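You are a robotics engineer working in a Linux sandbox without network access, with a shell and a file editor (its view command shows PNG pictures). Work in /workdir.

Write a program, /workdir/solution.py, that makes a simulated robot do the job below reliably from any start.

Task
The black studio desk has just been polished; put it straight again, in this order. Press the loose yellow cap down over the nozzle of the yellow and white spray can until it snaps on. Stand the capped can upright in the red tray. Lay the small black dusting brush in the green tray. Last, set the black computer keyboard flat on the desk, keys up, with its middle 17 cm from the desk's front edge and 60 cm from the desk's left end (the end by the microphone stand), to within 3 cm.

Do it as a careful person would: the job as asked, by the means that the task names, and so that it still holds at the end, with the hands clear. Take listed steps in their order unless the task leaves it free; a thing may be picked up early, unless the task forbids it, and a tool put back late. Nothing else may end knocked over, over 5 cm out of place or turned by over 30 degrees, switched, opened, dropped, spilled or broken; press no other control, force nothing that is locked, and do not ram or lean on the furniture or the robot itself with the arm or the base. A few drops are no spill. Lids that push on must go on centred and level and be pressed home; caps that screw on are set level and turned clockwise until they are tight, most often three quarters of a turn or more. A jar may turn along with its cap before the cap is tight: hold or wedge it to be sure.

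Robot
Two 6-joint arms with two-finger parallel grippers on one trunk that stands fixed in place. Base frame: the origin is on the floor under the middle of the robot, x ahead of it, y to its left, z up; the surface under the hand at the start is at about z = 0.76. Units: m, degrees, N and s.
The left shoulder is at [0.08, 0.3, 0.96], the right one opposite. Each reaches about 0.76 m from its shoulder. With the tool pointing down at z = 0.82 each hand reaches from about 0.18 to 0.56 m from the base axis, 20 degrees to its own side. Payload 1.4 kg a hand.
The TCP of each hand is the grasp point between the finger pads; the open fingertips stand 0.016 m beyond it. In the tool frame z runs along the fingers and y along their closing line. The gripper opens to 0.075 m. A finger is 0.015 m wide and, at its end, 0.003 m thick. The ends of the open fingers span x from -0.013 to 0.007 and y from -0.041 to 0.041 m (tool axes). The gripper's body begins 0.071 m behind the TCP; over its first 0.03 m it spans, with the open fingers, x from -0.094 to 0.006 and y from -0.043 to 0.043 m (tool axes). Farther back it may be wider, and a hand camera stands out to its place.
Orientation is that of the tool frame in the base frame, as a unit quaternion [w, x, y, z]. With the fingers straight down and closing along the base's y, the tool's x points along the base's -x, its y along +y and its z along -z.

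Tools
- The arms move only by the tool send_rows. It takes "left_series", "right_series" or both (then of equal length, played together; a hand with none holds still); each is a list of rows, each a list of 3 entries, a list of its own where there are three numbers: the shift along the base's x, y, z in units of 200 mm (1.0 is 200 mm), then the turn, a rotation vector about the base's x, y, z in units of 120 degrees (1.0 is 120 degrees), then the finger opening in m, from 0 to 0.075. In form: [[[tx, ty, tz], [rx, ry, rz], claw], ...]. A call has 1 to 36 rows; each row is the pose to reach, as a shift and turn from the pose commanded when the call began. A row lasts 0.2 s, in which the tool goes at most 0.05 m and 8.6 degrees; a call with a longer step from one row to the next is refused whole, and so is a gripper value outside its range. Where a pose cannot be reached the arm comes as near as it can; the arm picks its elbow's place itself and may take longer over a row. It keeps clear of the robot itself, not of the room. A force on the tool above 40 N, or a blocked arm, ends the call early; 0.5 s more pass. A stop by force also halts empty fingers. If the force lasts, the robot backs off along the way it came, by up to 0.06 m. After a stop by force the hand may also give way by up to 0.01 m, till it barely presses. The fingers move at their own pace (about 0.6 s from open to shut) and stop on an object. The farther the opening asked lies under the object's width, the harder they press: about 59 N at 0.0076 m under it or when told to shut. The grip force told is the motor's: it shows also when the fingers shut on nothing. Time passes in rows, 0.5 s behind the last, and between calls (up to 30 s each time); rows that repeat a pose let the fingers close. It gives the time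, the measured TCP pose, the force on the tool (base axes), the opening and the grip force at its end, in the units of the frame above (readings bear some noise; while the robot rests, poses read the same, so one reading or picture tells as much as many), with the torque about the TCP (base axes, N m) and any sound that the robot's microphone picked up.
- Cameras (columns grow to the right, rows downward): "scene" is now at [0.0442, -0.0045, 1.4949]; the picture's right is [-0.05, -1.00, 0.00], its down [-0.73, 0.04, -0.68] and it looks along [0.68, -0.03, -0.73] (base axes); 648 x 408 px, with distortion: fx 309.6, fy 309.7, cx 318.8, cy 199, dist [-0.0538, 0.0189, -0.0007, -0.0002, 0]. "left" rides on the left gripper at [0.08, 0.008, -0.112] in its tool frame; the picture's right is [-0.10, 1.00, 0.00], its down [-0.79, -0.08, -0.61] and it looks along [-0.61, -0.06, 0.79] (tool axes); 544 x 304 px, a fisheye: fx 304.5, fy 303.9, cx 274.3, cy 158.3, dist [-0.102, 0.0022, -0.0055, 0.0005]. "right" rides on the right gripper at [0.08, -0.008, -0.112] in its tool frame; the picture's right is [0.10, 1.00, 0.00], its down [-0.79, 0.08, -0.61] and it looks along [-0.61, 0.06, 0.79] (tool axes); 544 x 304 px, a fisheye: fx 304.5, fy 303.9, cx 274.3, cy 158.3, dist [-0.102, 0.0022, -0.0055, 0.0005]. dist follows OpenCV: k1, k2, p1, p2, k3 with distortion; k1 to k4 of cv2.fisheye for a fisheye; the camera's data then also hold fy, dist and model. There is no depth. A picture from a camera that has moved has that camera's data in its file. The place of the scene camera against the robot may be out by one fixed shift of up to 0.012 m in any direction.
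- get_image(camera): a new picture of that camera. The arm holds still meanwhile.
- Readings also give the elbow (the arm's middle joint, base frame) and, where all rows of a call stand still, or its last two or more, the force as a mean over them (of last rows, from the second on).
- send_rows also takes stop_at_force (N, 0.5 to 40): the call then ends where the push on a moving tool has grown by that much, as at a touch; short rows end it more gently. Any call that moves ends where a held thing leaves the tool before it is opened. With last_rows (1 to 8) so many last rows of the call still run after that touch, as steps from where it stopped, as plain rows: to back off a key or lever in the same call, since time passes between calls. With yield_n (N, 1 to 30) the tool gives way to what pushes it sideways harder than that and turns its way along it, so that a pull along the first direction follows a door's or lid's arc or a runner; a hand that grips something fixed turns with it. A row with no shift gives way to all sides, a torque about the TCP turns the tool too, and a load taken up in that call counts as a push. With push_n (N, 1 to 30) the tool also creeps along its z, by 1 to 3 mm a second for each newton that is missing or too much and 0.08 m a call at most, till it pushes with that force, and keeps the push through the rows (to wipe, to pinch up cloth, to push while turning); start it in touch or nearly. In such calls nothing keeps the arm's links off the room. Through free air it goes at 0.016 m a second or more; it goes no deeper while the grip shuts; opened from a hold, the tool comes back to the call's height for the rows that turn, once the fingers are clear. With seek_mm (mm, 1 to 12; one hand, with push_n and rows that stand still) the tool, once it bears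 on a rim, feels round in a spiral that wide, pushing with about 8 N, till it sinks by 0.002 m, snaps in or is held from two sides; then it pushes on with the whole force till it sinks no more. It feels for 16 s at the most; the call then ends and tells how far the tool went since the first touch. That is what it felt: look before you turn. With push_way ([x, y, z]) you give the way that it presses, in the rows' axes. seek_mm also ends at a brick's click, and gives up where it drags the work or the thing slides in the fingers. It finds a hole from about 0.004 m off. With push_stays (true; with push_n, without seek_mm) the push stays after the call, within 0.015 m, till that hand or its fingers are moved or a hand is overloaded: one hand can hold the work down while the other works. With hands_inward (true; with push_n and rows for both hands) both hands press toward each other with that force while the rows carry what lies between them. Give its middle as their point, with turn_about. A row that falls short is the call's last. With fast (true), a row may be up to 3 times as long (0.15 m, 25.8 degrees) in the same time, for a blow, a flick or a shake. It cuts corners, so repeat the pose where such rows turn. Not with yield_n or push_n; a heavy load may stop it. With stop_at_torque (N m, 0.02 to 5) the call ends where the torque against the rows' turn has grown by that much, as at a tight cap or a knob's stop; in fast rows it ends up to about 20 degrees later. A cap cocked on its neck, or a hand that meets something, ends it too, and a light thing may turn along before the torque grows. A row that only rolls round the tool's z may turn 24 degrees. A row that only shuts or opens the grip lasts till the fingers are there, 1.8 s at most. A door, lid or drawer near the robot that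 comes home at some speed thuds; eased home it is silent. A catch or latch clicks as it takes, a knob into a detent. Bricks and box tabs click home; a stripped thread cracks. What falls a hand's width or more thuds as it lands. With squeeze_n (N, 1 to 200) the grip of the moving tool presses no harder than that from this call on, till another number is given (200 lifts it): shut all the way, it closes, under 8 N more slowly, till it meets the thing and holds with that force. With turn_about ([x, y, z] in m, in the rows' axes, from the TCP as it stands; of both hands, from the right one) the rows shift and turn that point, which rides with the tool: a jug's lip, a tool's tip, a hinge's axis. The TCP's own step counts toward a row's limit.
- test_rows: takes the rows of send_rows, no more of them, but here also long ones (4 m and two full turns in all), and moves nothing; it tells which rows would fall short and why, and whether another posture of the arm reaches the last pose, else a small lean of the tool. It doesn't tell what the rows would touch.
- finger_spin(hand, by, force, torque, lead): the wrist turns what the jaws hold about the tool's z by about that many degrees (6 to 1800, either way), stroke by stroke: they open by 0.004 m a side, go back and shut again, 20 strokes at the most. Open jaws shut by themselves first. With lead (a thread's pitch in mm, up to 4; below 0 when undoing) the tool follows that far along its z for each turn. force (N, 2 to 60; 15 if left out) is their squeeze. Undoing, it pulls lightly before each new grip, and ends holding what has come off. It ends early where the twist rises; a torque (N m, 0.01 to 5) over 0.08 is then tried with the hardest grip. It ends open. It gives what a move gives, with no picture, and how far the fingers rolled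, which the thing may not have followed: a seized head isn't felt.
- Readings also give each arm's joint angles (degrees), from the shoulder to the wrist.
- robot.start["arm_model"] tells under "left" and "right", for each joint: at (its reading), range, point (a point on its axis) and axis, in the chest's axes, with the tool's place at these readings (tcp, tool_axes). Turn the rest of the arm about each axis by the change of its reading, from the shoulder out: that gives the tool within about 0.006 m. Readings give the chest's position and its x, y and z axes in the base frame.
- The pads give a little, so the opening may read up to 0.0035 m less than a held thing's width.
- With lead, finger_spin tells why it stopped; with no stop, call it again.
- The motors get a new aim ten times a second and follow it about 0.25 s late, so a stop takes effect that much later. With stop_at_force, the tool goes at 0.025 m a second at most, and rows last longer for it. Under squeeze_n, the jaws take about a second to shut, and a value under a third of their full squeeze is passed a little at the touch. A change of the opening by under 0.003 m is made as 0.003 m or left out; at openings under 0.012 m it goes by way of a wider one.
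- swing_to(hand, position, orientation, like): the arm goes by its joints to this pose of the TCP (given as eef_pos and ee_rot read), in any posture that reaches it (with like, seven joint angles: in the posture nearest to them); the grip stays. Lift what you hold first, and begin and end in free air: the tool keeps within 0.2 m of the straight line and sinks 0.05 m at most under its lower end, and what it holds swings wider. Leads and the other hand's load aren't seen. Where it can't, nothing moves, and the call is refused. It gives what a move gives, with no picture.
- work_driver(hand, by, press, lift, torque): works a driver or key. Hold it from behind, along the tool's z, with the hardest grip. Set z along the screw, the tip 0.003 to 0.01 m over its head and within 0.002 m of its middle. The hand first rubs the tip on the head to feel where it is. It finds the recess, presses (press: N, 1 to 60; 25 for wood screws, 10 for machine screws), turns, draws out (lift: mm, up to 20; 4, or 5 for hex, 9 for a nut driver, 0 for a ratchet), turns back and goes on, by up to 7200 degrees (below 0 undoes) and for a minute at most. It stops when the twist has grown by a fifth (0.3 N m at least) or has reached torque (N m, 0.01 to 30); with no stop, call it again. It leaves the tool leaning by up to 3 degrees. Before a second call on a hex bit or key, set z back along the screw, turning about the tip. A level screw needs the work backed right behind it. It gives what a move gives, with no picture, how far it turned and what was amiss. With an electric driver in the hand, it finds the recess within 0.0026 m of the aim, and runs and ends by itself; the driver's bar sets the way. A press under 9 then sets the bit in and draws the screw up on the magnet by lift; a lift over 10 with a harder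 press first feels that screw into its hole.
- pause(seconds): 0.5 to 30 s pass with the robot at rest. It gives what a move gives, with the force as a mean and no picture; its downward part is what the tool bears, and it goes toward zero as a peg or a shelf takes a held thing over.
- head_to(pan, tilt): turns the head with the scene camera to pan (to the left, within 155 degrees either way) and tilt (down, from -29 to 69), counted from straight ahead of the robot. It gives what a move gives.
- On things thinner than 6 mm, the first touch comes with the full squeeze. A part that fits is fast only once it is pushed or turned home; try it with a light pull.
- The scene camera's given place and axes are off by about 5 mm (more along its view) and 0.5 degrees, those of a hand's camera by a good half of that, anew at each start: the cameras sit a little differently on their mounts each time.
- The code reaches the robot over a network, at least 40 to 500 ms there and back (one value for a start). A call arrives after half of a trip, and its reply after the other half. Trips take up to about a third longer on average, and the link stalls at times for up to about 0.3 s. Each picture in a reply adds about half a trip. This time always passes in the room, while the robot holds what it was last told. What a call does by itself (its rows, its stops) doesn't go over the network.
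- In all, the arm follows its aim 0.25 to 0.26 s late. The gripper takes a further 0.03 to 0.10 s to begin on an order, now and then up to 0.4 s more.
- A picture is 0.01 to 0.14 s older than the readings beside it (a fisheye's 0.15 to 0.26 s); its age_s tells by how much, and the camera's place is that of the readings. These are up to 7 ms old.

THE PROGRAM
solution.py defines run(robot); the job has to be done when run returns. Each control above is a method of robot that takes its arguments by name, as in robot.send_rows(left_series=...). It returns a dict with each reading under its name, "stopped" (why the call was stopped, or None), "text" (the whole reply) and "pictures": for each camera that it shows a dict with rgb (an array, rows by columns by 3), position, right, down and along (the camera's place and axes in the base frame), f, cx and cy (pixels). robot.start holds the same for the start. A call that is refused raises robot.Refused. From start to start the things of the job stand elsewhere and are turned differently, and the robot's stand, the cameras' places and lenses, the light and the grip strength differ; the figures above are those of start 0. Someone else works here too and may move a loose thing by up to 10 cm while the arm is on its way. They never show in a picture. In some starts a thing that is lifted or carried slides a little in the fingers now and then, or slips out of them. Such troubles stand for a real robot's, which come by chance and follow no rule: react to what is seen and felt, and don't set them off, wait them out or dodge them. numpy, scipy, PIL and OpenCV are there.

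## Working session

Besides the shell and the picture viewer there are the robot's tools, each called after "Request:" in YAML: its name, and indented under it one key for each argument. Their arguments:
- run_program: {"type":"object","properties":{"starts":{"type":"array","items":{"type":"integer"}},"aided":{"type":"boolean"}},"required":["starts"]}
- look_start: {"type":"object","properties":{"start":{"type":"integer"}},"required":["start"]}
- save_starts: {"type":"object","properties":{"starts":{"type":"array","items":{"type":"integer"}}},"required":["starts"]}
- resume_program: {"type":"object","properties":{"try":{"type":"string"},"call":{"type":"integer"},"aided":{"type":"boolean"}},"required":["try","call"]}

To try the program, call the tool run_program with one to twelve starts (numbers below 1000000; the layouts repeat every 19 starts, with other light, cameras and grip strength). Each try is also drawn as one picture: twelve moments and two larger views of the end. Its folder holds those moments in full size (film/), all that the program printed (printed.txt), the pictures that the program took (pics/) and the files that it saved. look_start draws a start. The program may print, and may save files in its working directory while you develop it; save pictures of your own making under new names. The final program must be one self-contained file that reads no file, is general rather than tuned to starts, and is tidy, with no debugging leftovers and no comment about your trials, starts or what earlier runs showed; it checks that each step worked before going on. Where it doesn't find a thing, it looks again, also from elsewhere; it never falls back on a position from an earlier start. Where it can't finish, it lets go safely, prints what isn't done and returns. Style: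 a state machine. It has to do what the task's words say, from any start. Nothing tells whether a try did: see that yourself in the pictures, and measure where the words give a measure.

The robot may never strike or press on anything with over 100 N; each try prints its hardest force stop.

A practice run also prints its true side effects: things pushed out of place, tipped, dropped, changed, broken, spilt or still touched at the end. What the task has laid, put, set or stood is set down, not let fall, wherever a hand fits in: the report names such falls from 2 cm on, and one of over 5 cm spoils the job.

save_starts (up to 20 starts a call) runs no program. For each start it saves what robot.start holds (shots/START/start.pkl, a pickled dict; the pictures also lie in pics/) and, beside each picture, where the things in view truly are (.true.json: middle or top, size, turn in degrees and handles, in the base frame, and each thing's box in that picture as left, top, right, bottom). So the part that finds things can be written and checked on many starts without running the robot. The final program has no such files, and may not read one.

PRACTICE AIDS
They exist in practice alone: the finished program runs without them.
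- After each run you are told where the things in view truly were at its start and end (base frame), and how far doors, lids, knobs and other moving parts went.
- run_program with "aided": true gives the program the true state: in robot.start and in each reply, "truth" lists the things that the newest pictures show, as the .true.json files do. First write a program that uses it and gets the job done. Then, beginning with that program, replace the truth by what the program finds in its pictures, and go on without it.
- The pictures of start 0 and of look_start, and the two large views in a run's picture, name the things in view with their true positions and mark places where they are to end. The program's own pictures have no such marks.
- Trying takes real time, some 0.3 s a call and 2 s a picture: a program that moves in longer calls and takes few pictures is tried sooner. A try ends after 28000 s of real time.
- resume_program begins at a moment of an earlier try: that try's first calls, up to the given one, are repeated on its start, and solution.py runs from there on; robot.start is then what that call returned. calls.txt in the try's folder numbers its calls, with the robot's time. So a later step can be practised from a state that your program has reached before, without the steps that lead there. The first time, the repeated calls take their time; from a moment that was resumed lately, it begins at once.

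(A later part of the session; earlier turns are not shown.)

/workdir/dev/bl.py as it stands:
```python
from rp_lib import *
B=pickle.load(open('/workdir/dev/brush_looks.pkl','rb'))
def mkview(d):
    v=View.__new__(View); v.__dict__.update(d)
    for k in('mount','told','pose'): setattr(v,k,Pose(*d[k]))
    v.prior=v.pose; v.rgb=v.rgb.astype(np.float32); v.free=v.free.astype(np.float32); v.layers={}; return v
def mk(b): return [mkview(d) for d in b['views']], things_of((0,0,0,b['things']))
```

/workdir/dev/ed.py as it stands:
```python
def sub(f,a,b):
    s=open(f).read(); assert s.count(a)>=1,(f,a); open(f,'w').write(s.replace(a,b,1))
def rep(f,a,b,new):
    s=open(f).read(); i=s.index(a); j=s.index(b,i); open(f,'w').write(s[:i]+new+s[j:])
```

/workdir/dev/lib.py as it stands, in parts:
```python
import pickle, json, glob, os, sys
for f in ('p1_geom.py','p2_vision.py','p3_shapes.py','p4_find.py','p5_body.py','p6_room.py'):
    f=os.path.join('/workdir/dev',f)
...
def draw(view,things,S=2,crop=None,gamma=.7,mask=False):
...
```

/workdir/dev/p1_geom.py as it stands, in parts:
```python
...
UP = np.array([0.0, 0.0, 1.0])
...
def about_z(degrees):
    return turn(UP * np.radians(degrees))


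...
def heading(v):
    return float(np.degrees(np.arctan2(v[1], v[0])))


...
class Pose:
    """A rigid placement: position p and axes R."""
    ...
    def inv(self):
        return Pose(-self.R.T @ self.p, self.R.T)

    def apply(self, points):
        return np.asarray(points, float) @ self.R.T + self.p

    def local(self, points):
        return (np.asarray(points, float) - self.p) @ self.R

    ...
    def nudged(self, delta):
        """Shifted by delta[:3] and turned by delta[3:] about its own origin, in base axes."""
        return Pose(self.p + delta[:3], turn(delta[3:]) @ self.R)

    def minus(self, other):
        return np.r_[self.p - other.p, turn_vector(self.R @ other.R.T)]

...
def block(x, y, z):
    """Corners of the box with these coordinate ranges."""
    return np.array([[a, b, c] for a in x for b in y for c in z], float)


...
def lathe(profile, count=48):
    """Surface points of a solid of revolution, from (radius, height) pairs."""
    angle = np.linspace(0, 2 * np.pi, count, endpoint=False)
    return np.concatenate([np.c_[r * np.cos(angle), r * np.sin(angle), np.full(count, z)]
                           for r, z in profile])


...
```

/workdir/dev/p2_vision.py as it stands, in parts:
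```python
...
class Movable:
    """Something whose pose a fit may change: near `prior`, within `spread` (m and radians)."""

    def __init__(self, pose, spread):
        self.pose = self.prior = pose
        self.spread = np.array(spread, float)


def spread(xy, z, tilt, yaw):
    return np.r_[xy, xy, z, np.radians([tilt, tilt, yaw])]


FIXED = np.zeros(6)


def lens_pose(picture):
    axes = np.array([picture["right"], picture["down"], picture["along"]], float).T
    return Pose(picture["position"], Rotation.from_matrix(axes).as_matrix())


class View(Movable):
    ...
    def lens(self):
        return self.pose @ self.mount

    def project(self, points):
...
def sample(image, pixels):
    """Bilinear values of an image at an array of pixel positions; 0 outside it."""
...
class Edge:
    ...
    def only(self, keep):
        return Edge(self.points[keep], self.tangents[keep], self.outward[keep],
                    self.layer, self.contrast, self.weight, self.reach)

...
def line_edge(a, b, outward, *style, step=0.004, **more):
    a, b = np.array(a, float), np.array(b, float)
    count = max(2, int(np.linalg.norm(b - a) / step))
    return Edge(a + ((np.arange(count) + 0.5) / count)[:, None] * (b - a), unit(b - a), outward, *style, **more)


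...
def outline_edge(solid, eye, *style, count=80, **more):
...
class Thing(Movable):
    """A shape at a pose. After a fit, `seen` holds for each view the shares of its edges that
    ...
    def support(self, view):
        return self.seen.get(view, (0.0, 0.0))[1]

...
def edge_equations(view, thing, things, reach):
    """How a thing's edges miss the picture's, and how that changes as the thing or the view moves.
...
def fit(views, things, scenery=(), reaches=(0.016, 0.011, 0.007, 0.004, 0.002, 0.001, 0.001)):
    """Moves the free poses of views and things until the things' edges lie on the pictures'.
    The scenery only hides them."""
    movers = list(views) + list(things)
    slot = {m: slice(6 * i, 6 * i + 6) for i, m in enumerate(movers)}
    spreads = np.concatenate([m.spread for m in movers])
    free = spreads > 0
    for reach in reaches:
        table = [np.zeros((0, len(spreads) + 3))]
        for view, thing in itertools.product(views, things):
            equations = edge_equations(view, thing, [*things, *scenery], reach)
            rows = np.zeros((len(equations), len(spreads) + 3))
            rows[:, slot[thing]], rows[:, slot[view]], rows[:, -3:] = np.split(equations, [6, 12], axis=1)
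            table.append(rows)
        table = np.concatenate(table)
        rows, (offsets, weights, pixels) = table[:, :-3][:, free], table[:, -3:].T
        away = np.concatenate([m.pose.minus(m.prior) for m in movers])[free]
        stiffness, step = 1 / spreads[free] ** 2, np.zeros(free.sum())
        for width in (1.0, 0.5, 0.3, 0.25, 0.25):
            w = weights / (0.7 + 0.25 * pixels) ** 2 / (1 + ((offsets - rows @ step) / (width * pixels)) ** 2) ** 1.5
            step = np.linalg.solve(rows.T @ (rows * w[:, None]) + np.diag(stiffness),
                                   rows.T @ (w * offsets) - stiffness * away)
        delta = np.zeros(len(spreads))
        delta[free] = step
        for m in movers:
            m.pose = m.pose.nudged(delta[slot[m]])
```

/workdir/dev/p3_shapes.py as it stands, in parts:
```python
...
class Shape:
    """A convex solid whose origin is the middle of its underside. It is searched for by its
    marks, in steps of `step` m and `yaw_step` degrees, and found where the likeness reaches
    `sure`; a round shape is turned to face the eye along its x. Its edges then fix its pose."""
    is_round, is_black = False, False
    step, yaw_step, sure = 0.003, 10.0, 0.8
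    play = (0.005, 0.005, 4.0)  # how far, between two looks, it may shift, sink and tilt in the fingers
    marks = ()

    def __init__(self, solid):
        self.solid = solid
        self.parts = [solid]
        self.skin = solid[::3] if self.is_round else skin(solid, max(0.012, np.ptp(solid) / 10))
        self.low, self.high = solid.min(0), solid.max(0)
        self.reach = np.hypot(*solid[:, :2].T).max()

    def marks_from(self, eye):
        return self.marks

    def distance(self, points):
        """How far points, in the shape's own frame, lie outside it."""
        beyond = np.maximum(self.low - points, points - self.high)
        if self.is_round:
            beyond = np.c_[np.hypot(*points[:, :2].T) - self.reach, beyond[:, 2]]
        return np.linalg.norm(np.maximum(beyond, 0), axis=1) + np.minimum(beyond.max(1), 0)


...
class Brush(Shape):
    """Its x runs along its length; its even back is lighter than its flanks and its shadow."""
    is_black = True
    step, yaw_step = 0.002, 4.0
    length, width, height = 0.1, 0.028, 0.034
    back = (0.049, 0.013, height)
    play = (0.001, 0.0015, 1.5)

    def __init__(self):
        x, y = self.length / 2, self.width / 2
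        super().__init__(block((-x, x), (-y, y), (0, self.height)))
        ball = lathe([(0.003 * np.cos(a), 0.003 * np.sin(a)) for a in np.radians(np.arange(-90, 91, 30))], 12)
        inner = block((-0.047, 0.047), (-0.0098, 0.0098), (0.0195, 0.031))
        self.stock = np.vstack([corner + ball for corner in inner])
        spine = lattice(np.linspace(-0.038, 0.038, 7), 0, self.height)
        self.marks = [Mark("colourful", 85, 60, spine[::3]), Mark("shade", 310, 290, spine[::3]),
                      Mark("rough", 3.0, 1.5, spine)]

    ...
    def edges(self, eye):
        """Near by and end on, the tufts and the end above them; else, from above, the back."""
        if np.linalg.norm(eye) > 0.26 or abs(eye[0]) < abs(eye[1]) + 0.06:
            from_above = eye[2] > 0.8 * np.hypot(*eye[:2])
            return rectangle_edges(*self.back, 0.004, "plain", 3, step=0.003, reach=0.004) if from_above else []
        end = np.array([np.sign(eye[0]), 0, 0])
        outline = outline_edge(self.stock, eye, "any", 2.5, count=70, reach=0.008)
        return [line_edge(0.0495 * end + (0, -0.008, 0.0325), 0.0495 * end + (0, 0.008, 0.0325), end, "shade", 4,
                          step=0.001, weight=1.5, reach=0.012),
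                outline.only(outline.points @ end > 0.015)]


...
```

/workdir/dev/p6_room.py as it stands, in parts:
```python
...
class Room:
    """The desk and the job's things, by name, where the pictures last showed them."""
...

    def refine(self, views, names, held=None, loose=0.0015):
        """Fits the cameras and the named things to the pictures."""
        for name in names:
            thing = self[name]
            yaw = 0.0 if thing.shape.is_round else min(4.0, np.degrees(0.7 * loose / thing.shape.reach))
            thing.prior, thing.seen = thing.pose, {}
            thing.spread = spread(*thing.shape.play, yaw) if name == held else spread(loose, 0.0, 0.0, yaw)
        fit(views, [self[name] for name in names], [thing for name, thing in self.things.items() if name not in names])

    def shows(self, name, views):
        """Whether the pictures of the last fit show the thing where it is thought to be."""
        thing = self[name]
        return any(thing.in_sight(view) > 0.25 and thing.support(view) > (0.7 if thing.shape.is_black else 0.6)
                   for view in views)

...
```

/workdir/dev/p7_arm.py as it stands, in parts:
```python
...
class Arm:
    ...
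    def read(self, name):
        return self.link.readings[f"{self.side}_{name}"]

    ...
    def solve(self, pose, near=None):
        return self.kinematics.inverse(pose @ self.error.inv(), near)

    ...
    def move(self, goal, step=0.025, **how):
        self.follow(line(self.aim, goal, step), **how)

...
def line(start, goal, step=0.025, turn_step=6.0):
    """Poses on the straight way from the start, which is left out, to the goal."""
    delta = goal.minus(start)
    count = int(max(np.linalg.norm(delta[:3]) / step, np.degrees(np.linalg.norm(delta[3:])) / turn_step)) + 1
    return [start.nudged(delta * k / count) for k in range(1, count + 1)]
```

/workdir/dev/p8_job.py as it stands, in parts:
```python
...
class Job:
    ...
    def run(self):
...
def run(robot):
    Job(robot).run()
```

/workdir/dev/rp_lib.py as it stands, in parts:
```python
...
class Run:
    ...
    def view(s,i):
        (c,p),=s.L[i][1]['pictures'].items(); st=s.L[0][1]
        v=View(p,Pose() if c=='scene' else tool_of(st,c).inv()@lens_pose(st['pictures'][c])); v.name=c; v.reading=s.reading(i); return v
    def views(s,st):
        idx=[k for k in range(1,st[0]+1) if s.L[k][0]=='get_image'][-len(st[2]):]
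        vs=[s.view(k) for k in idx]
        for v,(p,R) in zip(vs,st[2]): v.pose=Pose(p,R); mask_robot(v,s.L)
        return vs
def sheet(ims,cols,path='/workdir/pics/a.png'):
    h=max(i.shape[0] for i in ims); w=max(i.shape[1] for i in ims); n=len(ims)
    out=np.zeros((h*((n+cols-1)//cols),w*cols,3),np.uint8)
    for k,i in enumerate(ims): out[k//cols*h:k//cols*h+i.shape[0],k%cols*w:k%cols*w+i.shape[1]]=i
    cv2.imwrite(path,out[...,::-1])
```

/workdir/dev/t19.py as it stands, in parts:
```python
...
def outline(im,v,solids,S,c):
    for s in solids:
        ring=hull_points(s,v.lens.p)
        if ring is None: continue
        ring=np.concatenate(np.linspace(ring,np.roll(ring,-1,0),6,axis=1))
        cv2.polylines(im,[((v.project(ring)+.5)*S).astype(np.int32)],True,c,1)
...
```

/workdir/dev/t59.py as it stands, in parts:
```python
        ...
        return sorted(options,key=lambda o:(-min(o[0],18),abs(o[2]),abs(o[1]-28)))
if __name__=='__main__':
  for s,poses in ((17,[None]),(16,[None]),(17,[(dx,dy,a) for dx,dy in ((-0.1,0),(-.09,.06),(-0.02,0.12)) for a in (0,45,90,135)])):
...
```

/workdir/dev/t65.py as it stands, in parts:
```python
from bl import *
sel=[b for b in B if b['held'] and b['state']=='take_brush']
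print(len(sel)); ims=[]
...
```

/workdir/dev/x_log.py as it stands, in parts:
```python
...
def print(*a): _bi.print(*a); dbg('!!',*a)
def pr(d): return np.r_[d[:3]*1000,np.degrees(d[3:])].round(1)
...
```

View /workdir/pics/a.png

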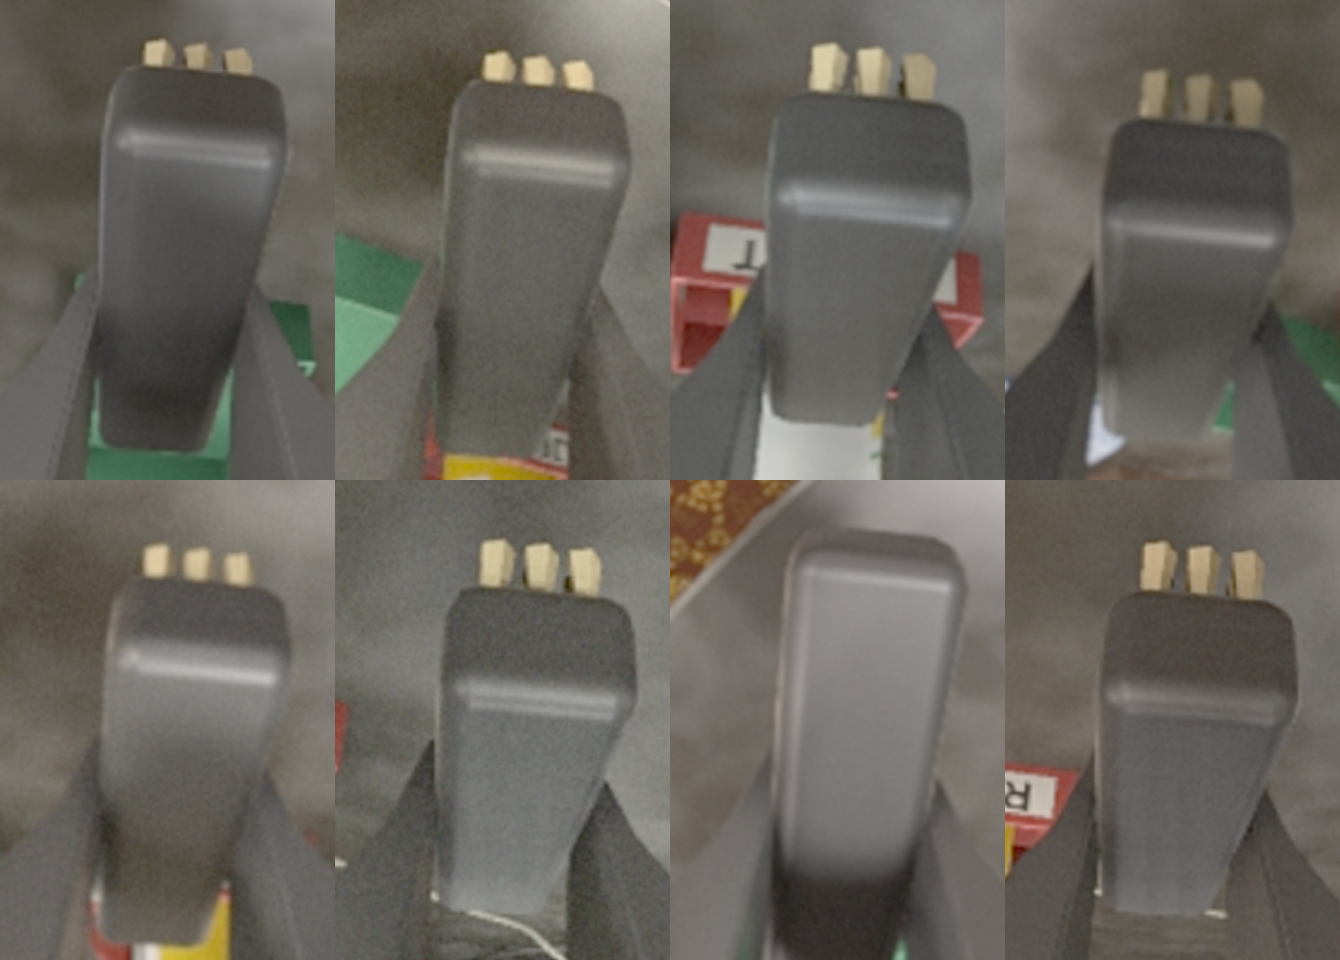

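```bash
cd /workdir/dev; cat > t66.py <<'E'
from bl import *
from scipy.optimize import minimize
class Br(Brush):
    def __init__(s,w,z0,r,l=0.05):
        super().__init__()
        ball = lathe([(r*np.cos(a), r*np.sin(a)) for a in np.radians(np.arange(-90, 91, 22.5))], 16)
        inner = block((r-l, l-r), (r-w, w-r), (z0+r, 0.034-r))
        s.stock=np.vstack([c+ball for c in inner])
    def edges(s,eye): return [outline_edge(s.stock,eye,'any',2.5,count=100,reach=0.008)]
sel=[b for b in B if b['held'] and b['state']=='take_brush']
data=[]
for b in sel:
    (s,v),T=mk(b); v.spread=FIXED; data.append([v,T['brush'].pose,T['brush'].pose])
def cost(p,reaches=(0.002,0.001,0.001),keep=False):
    sh=Br(*np.array(p)/1000); tot=[]
    for d in data:
        v,pose,prior=d; t=Thing(sh,pose,spread(0.006,0.006,5,3)); t.prior=prior
        fit([v],[t],reaches=reaches)
        e=edge_equations(v,t,[t],0.001); ok=e[:,13]>0
        tot.append(np.minimum(np.abs(e[ok,12]),1.5).mean())
        if keep: d[1]=t.pose
    return np.mean(tot)
p=[14,16,4]
print(cost(p,(0.006,0.004,0.003,0.002,0.002,0.001,0.001),True))
for w in (12.8,13.4,14,14.6):
  for z0 in (15,16,17,18):
    print(w,z0,[round(cost([w,z0,r],(0.003,0.002,0.001,0.001)),3) for r in (3,4,5)],flush=True)
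E
time python t66.py
```

```text
0.4653279383468689
12.8 15 [np.float64(0.416), np.float64(0.389), np.float64(0.382)]
12.8 16 [np.float64(0.439), np.float64(0.421), np.float64(0.405)]
12.8 17 [np.float64(0.483), np.float64(0.449), np.float64(0.429)]
12.8 18 [np.float64(0.514), np.float64(0.469), np.float64(0.451)]
13.4 15 [np.float64(0.426), np.float64(0.403), np.float64(0.387)]
13.4 16 [np.float64(0.466), np.float64(0.447), np.float64(0.42)]
13.4 17 [np.float64(0.486), np.float64(0.471), np.float64(0.441)]
13.4 18 [np.float64(0.489), np.float64(0.477), np.float64(0.454)]
14 15 [np.float64(0.451), np.float64(0.439), np.float64(0.42)]
14 16 [np.float64(0.476), np.float64(0.468), np.float64(0.441)]
14 17 [np.float64(0.47), np.float64(0.458), np.float64(0.452)]
14 18 [np.float64(0.476), np.float64(0.467), np.float64(0.453)]
14.6 15 [np.float64(0.49), np.float64(0.476), np.float64(0.458)]
14.6 16 [np.float64(0.493), np.float64(0.492), np.float64(0.463)]
14.6 17 [np.float64(0.48), np.float64(0.489), np.float64(0.465)]
14.6 18 [np.float64(0.48), np.float64(0.486), np.float64(0.461)]
real	0m14.745s
user	0m14.448s
sys	0m0.369s
```

```bash
cd /workdir/dev; cat > t67.py <<'E'
exec(open('t66.py').read().split('p=[14,16,4]')[0])
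import copy
base=[list(d) for d in data]
res=[]
for w in (12.8,13.4,14):
  for z0 in (12,13,14,15):
    row=[]
    for r in (4,5,6):
        data[:]=[list(d) for d in base]
        row.append(round(float(cost([w,z0,r],(0.006,0.004,0.003,0.002,0.002,0.001,0.001,0.001),True)),3)); res.append((row[-1],w,z0,r,[list(d) for d in data]))
    print(w,z0,row,flush=True)
c,w,z0,r,dd=min(res,key=lambda x:x[0]); print(c,w,z0,r)
ims=[]
for (v,pose,prior) in dd[::3][:8]:
    c=v.project(prior.apply([0,0,0.02])); x0=int(np.clip(c[0]-70,0,344)); y0=10
    print(pr((v.pose.inv()@pose).minus(v.pose.inv()@prior)),(v.pose.inv()@pose).p*1000)
    ims.append(draw(v,[Thing(Br(w/1e3,z0/1e3,r/1e3),pose)],S=2.4,crop=(x0,y0,x0+140,y0+200),mask=False,gamma=.5)[:480,:335])
sheet(ims,4)
E
time python t67.py
```

```text
12.8 12 [0.404, 0.376, 0.421]
12.8 13 [0.395, 0.362, 0.402]
12.8 14 [0.37, 0.344, 0.402]
12.8 15 [0.375, 0.356, 0.425]
13.4 12 [0.389, 0.353, 0.386]
13.4 13 [0.381, 0.337, 0.375]
13.4 14 [0.365, 0.346, 0.412]
13.4 15 [0.398, 0.378, 0.428]
14 12 [0.387, 0.351, 0.366]
14 13 [0.374, 0.35, 0.381]
14 14 [0.398, 0.387, 0.417]
14 15 [0.439, 0.422, 0.434]
0.337 13.4 13 5
[-0.7 -0.2  2.1  0.7  0.3 -0.1] [11.7952 -2.424  28.7049]
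[-1.1  1.3  2.3 -1.   0.1 -0.5] [ 8.8019  2.5994 27.6503]
[-0.6  0.6 -2.4 -1.   0.5 -0.4] [17.4301  0.1415 21.3367]
[-1.3 -1.5  2.4  1.6 -1.1  1.3] [ 9.0768 -1.9882 26.2322]
[0.1 0.1 1.6 0.3 2.4 0.1] [ 7.673  -0.7663 26.9878]
[-1.7  3.8  0.5 -3.2 -0.6 -2.1] [12.9823  4.4917 24.641 ]
[ 1.6  0.4  2.6 -0.  -1.6 -0.1] [ 2.3709 -1.517  27.3285]
[-2.8 -0.   0.9  0.5 -0.8 -0.1] [11.9635 -0.7596 24.2613]
real	0m18.519s
user	0m18.159s
sys	0m0.382s
```

View /workdir/pics/a.png

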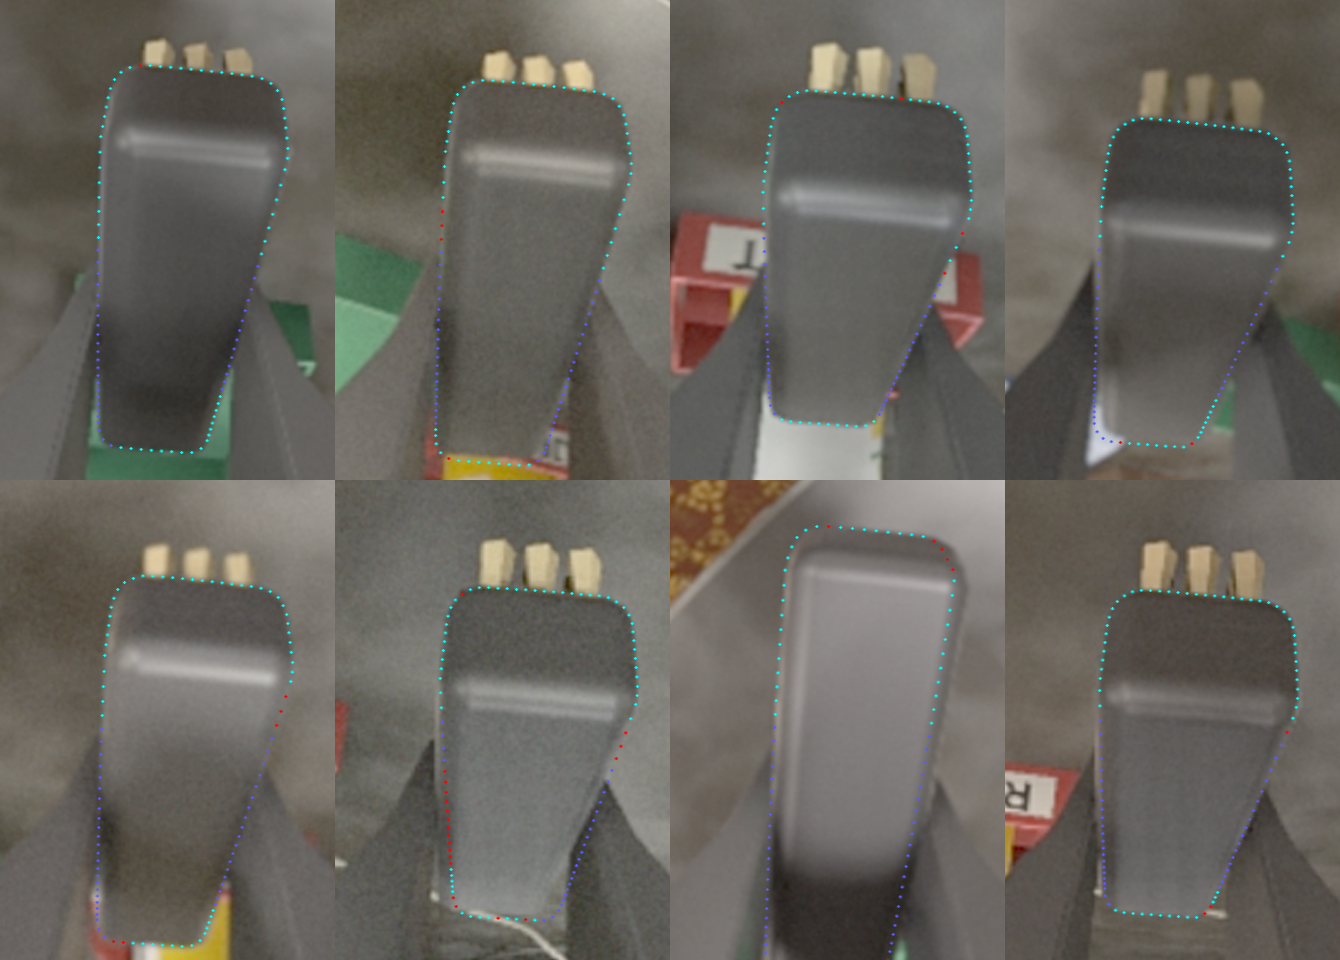

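```bash
cd /workdir/dev; mkdir -p bak33; cp p*.py bak33/; cat > /tmp/e.py <<'E'
from ed import *
sub('p2_vision.py','''    """Something whose pose a fit may change: near `prior`, within `spread` (m and radians)."""

    def __init__(self, pose, spread):
        self.pose = self.prior = pose
        self.spread = np.array(spread, float)
''','''    """Something whose pose a fit may change: near `prior`, within `spread` (m and radians).
    If it has a `carrier`, both are given in the carrier's frame."""

    def __init__(self, pose, spread):
        self.pose = self.prior = pose
        self.spread, self.carrier = np.array(spread, float), None

    def prior_equations(self, slots):
        """How far it is from its prior, and how that changes as the movers in `slots` move."""
        rows = np.zeros((6, 6 * len(slots)))
        if self.carrier is None:
            rows[:, slots[self]] = np.eye(6)
            return rows, self.pose.minus(self.prior)
        carrier, lever = self.carrier.pose, np.eye(6)
        lever[:3, 3:] = np.cross(np.eye(3), self.pose.p - carrier.p).T
        rows[:, slots[self]] = np.kron(np.eye(2), carrier.R.T)
        rows[:, slots[self.carrier]] = -rows[:, slots[self]] @ lever
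        return rows, (carrier.inv() @ self.pose).minus(self.prior)
''')
sub('p2_vision.py','''        away = np.concatenate([m.pose.minus(m.prior) for m in movers])[free]
        stiffness, step = 1 / spreads[free] ** 2, np.zeros(free.sum())
''','''        ties, away = (np.concatenate(parts)[free] for parts in zip(*(m.prior_equations(slot) for m in movers)))
        ties, away, step = ties[:, free] / spreads[free, None], away / spreads[free], np.zeros(free.sum())
''')
sub('p2_vision.py','''            step = np.linalg.solve(rows.T @ (rows * w[:, None]) + np.diag(stiffness),
                                   rows.T @ (w * offsets) - stiffness * away)
''','''            step = np.linalg.solve(rows.T @ (rows * w[:, None]) + ties.T @ ties, rows.T @ (w * offsets) - ties.T @ away)
''')
sub('p3_shapes.py','''    play = (0.005, 0.005, 4.0)  # how far, between two looks, it may shift, sink and tilt in the fingers
''','''    play = spread(0.005, 0.005, 4.0, 4.0)  # how far it may move in the fingers between two looks, in the tool's axes
''')
sub('p3_shapes.py','''    play = (0.001, 0.0015, 1.5)
''','''    play = np.r_[0.003, 0.002, 0.003, np.radians([1.0, 3.0, 1.0])]
''')
sub('p3_shapes.py','''        ball = lathe([(0.003 * np.cos(a), 0.003 * np.sin(a)) for a in np.radians(np.arange(-90, 91, 30))], 12)
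        inner = block((-0.047, 0.047), (-0.0098, 0.0098), (0.0195, 0.031))
''','''        ball = lathe([(0.005 * np.cos(a), 0.005 * np.sin(a)) for a in np.radians(np.arange(-90, 91, 22.5))], 16)
        inner = block((-0.045, 0.045), (-0.0087, 0.0087), (0.018, 0.029))
''')
sub('p6_room.py','''    def refine(self, views, names, held=None, loose=0.0015):
        """Fits the cameras and the named things to the pictures."""
        for name in names:
            thing = self[name]
            yaw = 0.0 if thing.shape.is_round else min(4.0, np.degrees(0.7 * loose / thing.shape.reach))
            thing.prior, thing.seen = thing.pose, {}
            thing.spread = spread(*thing.shape.play, yaw) if name == held else spread(loose, 0.0, 0.0, yaw)
''','''    def refine(self, views, names, held=None, loose=0.0015):
        """Fits the cameras and the named things to the pictures. What is held rides with the last view."""
        for name in names:
            thing = self[name]
            thing.seen, thing.carrier = {}, views[-1] if name == held else None
            if thing.carrier:
                thing.prior, thing.spread = thing.carrier.pose.inv() @ thing.pose, thing.shape.play
            else:
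                yaw = 0.0 if thing.shape.is_round else min(4.0, np.degrees(0.7 * loose / thing.shape.reach))
                thing.prior, thing.spread = thing.pose, spread(loose, 0.0, 0.0, yaw)
''')
E
python /tmp/e.py 2>&1 || (cp /tmp/e.py e_tmp.py && python e_tmp.py); sed -n 75,125p p1_geom.py
cat > t68.py <<'E'
# replays the brush looks in sequence with the present model
from bl import *
import itertools
def replay(Bs,verbose=True):
    out=[]; prev=None
    for b in Bs:
        (s,v),T=mk(b); room=Room(); room.things=T
        s.spread=spread(0.002,0.002,0.15,0.15); v.spread=spread(0.004,0.003,1.2,1.2)
        logged=v.told.inv()@v.pose
        same=prev is not None and prev['run']==b['run'] and b['i']-prev['i']<(12 if b['held'] else 7)
        err=prev['err'] if same else logged
        usual=prev['usual'] if same else logged
        v.pose=v.told@err; v.prior=v.told@usual
        if b['held']:
            if same and prev['held']: hold=prev['hold']
            elif same:
                place=Pose(prev['brush'].p,about_z(heading(np.cross(prev['hand'].R[:,1],UP)))); hold=prev['hand'].inv()@place; hold.p[1]-=hold.apply(0.019*UP)[1]
            else: hold=v.pose.inv()@T['brush'].pose
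            T['brush'].pose=v.pose@hold
        elif same: T['brush'].pose=prev['brush']
        room.refine([s,v],room.small,'brush' if b['held'] else None)
        err=v.told.inv()@v.pose; t=T['brush']; h=v.pose.inv()@t.pose
        shown=room.shows('brush',[s,v])
        prev=dict(run=b['run'],i=b['i'],err=err,usual=usual.nudged(.25*err.minus(usual)),held=b['held'],hold=(h if shown else hold) if b['held'] else None,brush=t.pose,hand=v.pose,v=v,t=t,sup=t.support(v),shown=shown,
                  first=(prev['first'] if same and prev['held'] else hold) if b['held'] else None,h=h)
        out.append(prev)
    return out
if __name__=='__main__':
    O=replay(B); run=None
    for o in O:
        if o['run']!=run: run=o['run']; print('\n'+run[:3]+run[9:],end=' ')
        d=pr(o['h'].minus(o['first'])) if o['held'] else None
        print(f"{o['sup']:.2f}"[1:]+('' if o['shown'] else '!')+(f"[{d[0]:.0f},{d[2]:.0f},{d[4]:.0f}°]" if o['held'] else ''),end=' ')
    print('\n',np.mean([o['sup'] for o in O]),sum(not o['shown'] for o in O))
E
time python t68.py
```

```text
Traceback (most recent call last):
  File "/tmp/e.py", line 1, in <module>
    from ed import *
ModuleNotFoundError: No module named 'ed'
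    def inv(self):
        return Pose(-self.R.T @ self.p, self.R.T)

    def apply(self, points):
        return np.asarray(points, float) @ self.R.T + self.p

    def local(self, points):
        return (np.asarray(points, float) - self.p) @ self.R

    def shifted(self, by):
        return Pose(self.p + by, self.R)

    def nudged(self, delta):
        """Shifted by delta[:3] and turned by delta[3:] about its own origin, in base axes."""
        return Pose(self.p + delta[:3], turn(delta[3:]) @ self.R)

    def minus(self, other):
        return np.r_[self.p - other.p, turn_vector(self.R @ other.R.T)]

    @property
    def yaw(self):
        return heading(self.R[:, 0])

    @property
    def tilt(self):
        return float(np.degrees(np.arccos(np.clip(self.R[2, 2], -1, 1))))


def on_desk(x, y, yaw=0.0):
    return Pose([x, y, DESK_Z], about_z(yaw))


def block(x, y, z):
    """Corners of the box with these coordinate ranges."""
    return np.array([[a, b, c] for a in x for b in y for c in z], float)


def skin(corners, spacing=0.012):
    """Points all over the faces of a solid with a box's eight corners."""
    corners = corners.reshape(2, 2, 2, 3)
    counts = [int(np.linalg.norm(np.diff(corners, axis=k), axis=-1).max() / spacing) + 2 for k in range(3)]
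    a, b, c = [np.linspace([1, 0], [0, 1], n) for n in counts]
    outer = np.ones(counts, bool)
    outer[1:-1, 1:-1, 1:-1] = False
    return np.einsum("ia,jb,kc,abcd->ijkd", a, b, c, corners)[outer]


def lathe(profile, count=48):
    """Surface points of a solid of revolution, from (radius, height) pairs."""
    angle = np.linspace(0, 2 * np.pi, count, endpoint=False)
    return np.concatenate([np.c_[r * np.cos(angle), r * np.sin(angle), np.full(count, z)]Traceback (most recent call last):
  File "/workdir/dev/t68.py", line 29, in <module>
    O=replay(B); run=None
  File "/workdir/dev/t68.py", line 21, in replay
    room.refine([s,v],room.small,'brush' if b['held'] else None)
    ~~~~~~~~~~~^^^^^^^^^^^^^^^^^^^^^^^^^^^^^^^^^^^^^^^^^^^^^^^^^
  File "/workdir/dev/p6_room.py", line 65, in refine
    fit(views, [self[name] for name in names], [thing for name, thing in self.things.items() if name not in names])
    ~~~^^^^^^^^^^^^^^^^^^^^^^^^^^^^^^^^^^^^^^^^^^^^^^^^^^^^^^^^^^^^^^^^^^^^^^^^^^^^^^^^^^^^^^^^^^^^^^^^^^^^^^^^^^^^
  File "/workdir/dev/p2_vision.py", line 311, in fit
    ties, away = (np.concatenate(parts)[free] for parts in zip(*(m.prior_equations(slot) for m in movers)))
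                                                           ~~~^^^^^^^^^^^^^^^^^^^^^^^^^^^^^^^^^^^^^^^^^^^^
  File "/workdir/dev/p2_vision.py", line 311, in <genexpr>
    ties, away = (np.concatenate(parts)[free] for parts in zip(*(m.prior_equations(slot) for m in movers)))
                                                                 ~~~~~~~~~~~~~~~~~^^^^^^
  File "/workdir/dev/p2_vision.py", line 16, in prior_equations
    if self.carrier is None:
       ^^^^^^^^^^^^
AttributeError: 'View' object has no attribute 'carrier'

real	0m0.938s
user	0m0.672s
sys	0m0.356s
```

```bash
cd /workdir/dev; cat > e_tmp.py <<'E'
from ed import *
sub('p2_vision.py','''in the carrier's frame."""

    def __init__(self, pose, spread):
        self.pose = self.prior = pose
        self.spread, self.carrier = np.array(spread, float), None
''','''in the carrier's frame."""
    carrier = None

    def __init__(self, pose, spread):
        self.pose = self.prior = pose
        self.spread = np.array(spread, float)
''')
sub('p3_shapes.py','''        return [line_edge(0.0495 * end + (0, -0.008, 0.0325), 0.0495 * end + (0, 0.008, 0.0325), end, "shade", 4,
                          step=0.001, weight=1.5, reach=0.012),
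                outline.only(outline.points @ end > 0.015)]''','''        return [outline]''')
sub('p3_shapes.py','"any", 2.5, count=70','"any", 2.5, count=100')
E
python e_tmp.py; time python t68.py
```

```text
Still running in the background as job /tmp/bash_jobs.1000/56f42574a787 (pid 8967).
```

```bash
cat /tmp/bash_jobs.1000/56f42574a787/stdout | tail; free -m; top -bn1 | head -12
```

```text
               total        used        free      shared  buff/cache   available
Mem:            3984        3903          81          13          47          81
Swap:              0           0           0
top - 16:27:44 up  8:46,  0 users,  load average: 2.76, 2.31, 1.35
Tasks: 82 total, 3 running, 79 sleep, 0 d-sleep, 0 stopped, 0 zombie
%Cpu(s):  0.0 us, 76.7 sy,  0.0 ni,  0.0 id, 18.9 wa,  0.0 hi,  4.4 si,  0.0 st 
MiB Mem :   3984.7 total,     84.0 free,   3900.7 used,     48.6 buff/cache     
MiB Swap:      0.0 total,      0.0 free,      0.0 used.     84.0 avail Mem 

  PID USER      PR  NI    VIRT    RES    SHR S  %CPU  %MEM     TIME+ COMMAND
   51 root      20   0       0      0      0 R 100.0   0.0   7:52.93 kswapd0
 8971 agent     20   0 4301172   3.7g    980 R  37.6  94.6   3:07.39 python3.13
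  429 root      20   0   45660  22928    196 S  10.3   0.6   3:12.34 python3.13
  357 root       0 -20       0      0      0 I   3.4   0.0   0:18.18 kworker/1+
 8993 agent     20   0    8484   3280   1028 R   3.4   0.1   0:00.05 top
```

```bash
kill -- -$(cat /tmp/bash_jobs.1000/56f42574a787/pid); sleep 2; cd /workdir/dev; sed -i 's/hand=v.pose,v=v,t=t,/hand=v.pose,/' t68.py; (ulimit -v 3000000; time timeout 400 python t68.py)
```

```text
02321 .00 .98 .98 .00[3,1,2°] .98[3,1,2°] .95[3,1,2°] 
02325 .91 .97 .92 .00[-2,3,-2°] .95[-1,5,-4°] .00[-1,6,-5°] 
02326 .78 .94 .86 .98[3,2,-0°] .92[7,0,4°] .89[9,0,6°] 
02329 .88 .92 .96 .96[-0,1,-1°] .95[0,1,-0°] .93[0,2,-0°] 
02331 .81 .88 .93 .98[1,-1,0°] .97[2,-2,0°] .98[2,-2,0°] 
02332 .92 .85 .97 .95[2,-3,1°] .97[5,-5,4°] .98[3,-6,2°] .00[3,-6,1°] 
02335 .91 .95 .97 .00[3,-0,0°] .98[2,2,-0°] .98[5,2,3°] 
02337 .41! .92 .96 .96 .98[-1,2,-0°] .95[0,6,2°] .88[1,7,3°] 
02722 .97 .00 .99 .96[-1,-1,-0°] .97[-2,1,-1°] .95[-2,1,-1°] 
02730 .78 .88 .90 .93[-3,1,-2°] .92[-3,2,-1°] .90[-0,4,2°] 
02734 .25! .85 .80 .85 .00[2,2,-1°] .89[2,1,-2°] .93[2,2,-1°] 
02736 .84 .50! 
02740 .98 .98 .97 .00[1,-1,0°] .00[1,-0,-0°] .00[1,-1,0°] 
02744 .81 .87 .79 .98[-1,-0,0°] .93[-1,-0,0°] .89[-1,-0,0°] 
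02748 .88 .95 .94 .00[0,0,-0°] .96[0,0,-0°] .00[0,0,-1°] 
03355 .28! .90 .93 .96 .90 .98 .00 .98[-0,0,-1°] .00[1,-2,1°] .93[4,-0,5°] 
03357 .30! .90 .91 .96 .97[1,-1,-1°] .90[0,-1,-7°] .95[-0,-0,-7°] 
03358 .84 .99 .92 .93[-1,-1,-1°] .95[-2,-0,-0°] .89[-2,0,-1°] 
03360 .98 .97 .99 .98[-1,-2,-1°] .97[-1,0,-1°] .00[-1,-0,-1°] 
03361 .90 .82 .83 .97 .86 .80 .90 .90[-2,2,-3°] .94[0,-1,0°] .00[2,-3,2°] 
03362 .84 .84 .88 .00 .98[-1,-1,-1°] .89[3,-5,2°] .00[-0,0,-1°] 
03363 .94 .98 .92 .94[-1,-0,-0°] .92[-1,-0,-0°] .91[-1,-1,-0°] 
03364 .91 .95 .97 .00[-2,2,-1°] .97[0,5,-6°] .98[0,4,-6°] .80[-3,2,-1°] .86[-5,6,-3°] .95[-6,8,-4°] .93[-7,9,-4°] .95[-5,8,0°] .95[-5,7,1°] .73[-2,4,0°] .88[-4,7,-2°] .97[-4,8,1°] .97[-4,8,1°] .95[-4,8,2°] .93[-3,8,2°] .96 .97 .99 .98[4,-1,0°] .98[7,2,1°] .97[6,3,0°] .97[7,3,1°] 
03365 .95 .91 .86 .00[-1,2,-1°] .00[-2,4,-1°] .00[-2,4,-1°] 
03366 .91 .91 .77 .87 .97 .88 .97 .90 .85[-3,1,-3°] .98[-1,2,-1°] .96[-1,2,-1°] 
03367 .87 .93 .96 .98[-1,-1,-1°] .97[0,-1,0°] .00[-1,1,-0°] 
03373 .26! .94 .82 .97 .93 .00[1,-0,2°] .89[4,-6,5°] .00[2,-3,3°] 
 0.9159002142715552 6
real	0m29.478s
user	0m29.048s
sys	0m0.352s
```

```bash
cd /workdir/dev; cat > t69.py <<'E'
from t68 import *
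ims=[]
for run in sys.argv[1:]:
    Bs=[b for b in B if b['run'].replace('_start','')==run]; O=replay(Bs)
    for b,o in [(b,o) for b,o in zip(Bs,O) if b['held']][:3]:
        (s,v),T=mk(b); v.pose=o['hand']; x0=210; y0=0
        ims.append(draw(v,[Thing(SH['Brush'],o['brush'])],S=1.9,crop=(x0,y0,x0+130,y0+220),mask=True,gamma=.5)[:417,:246])
sheet(ims,6)
E
python t69.py 03357 03373 02326 02332
```

```text
(no output)
```

View /workdir/pics/a.png

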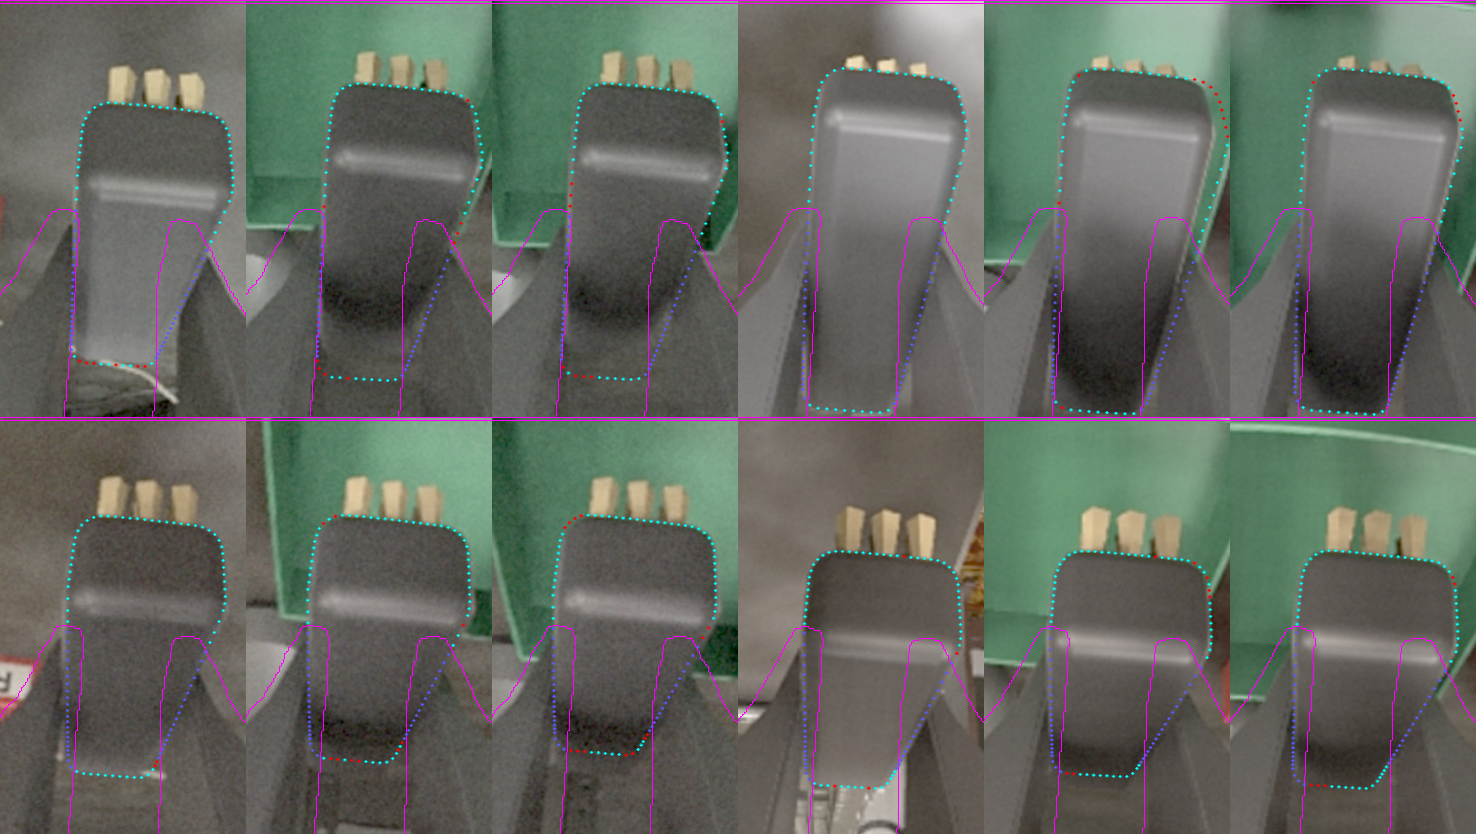

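```bash
cd /workdir/dev; cat > t70.py <<'E'
from t68 import *
O=replay(B); data=[]
for b,o in zip(B,O):
    if b['state']=='take_brush' and o['sup']>0.95:
        (s,v),T=mk(b); v.pose=o['hand']; eye=o['brush'].local(v.lens.p); e=np.sign(eye[0])
        # rectified picture of the plane x=0.045*e, over y and z
        ys=np.arange(-0.016,0.016,0.0001); zs=np.arange(0.016,-0.006,-0.0001)
        P=np.stack(np.broadcast_arrays(0.045*e,e*ys[None,:],zs[:,None]),-1)
        im=sample(v.rgb,v.project(o['brush'].apply(P)))
        data.append((np.degrees(np.arctan2(eye[2],abs(eye[0])-0.045)),im,b['held']))
data.sort(key=lambda d:d[0]); print(len(data),[round(d[0]) for d in data])
ims=[]
for grp in np.array_split(np.arange(len(data)),8):
    m=np.mean([data[k][1]/np.percentile(data[k][1],97) for k in grp],0); im=(255*np.clip(m,0,1)**.7).astype(np.uint8).copy()
    cv2.line(im,(0,160),(320,160),(255,0,0),1); cv2.line(im,(160,0),(160,220),(255,0,0),1)
    cv2.putText(im,'%.0f'%np.mean([data[k][0] for k in grp]),(5,210),0,.6,(0,255,255),1); ims.append(im)
sheet(ims,4)
E
(ulimit -v 3000000; time timeout 400 python t70.py)
```

```text
55 [32, 41, 42, 43, 43, 45, 45, 46, 46, 46, 46, 46, 47, 47, 47, 47, 47, 48, 48, 48, 48, 49, 49, 49, 50, 51, 53, 54, 55, 57, 57, 57, 58, 58, 58, 58, 58, 58, 58, 58, 58, 58, 58, 59, 59, 59, 59, 60, 60, 60, 62, 63, 65, 68, 69]
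real	0m40.115s
user	0m39.987s
sys	0m0.296s
```

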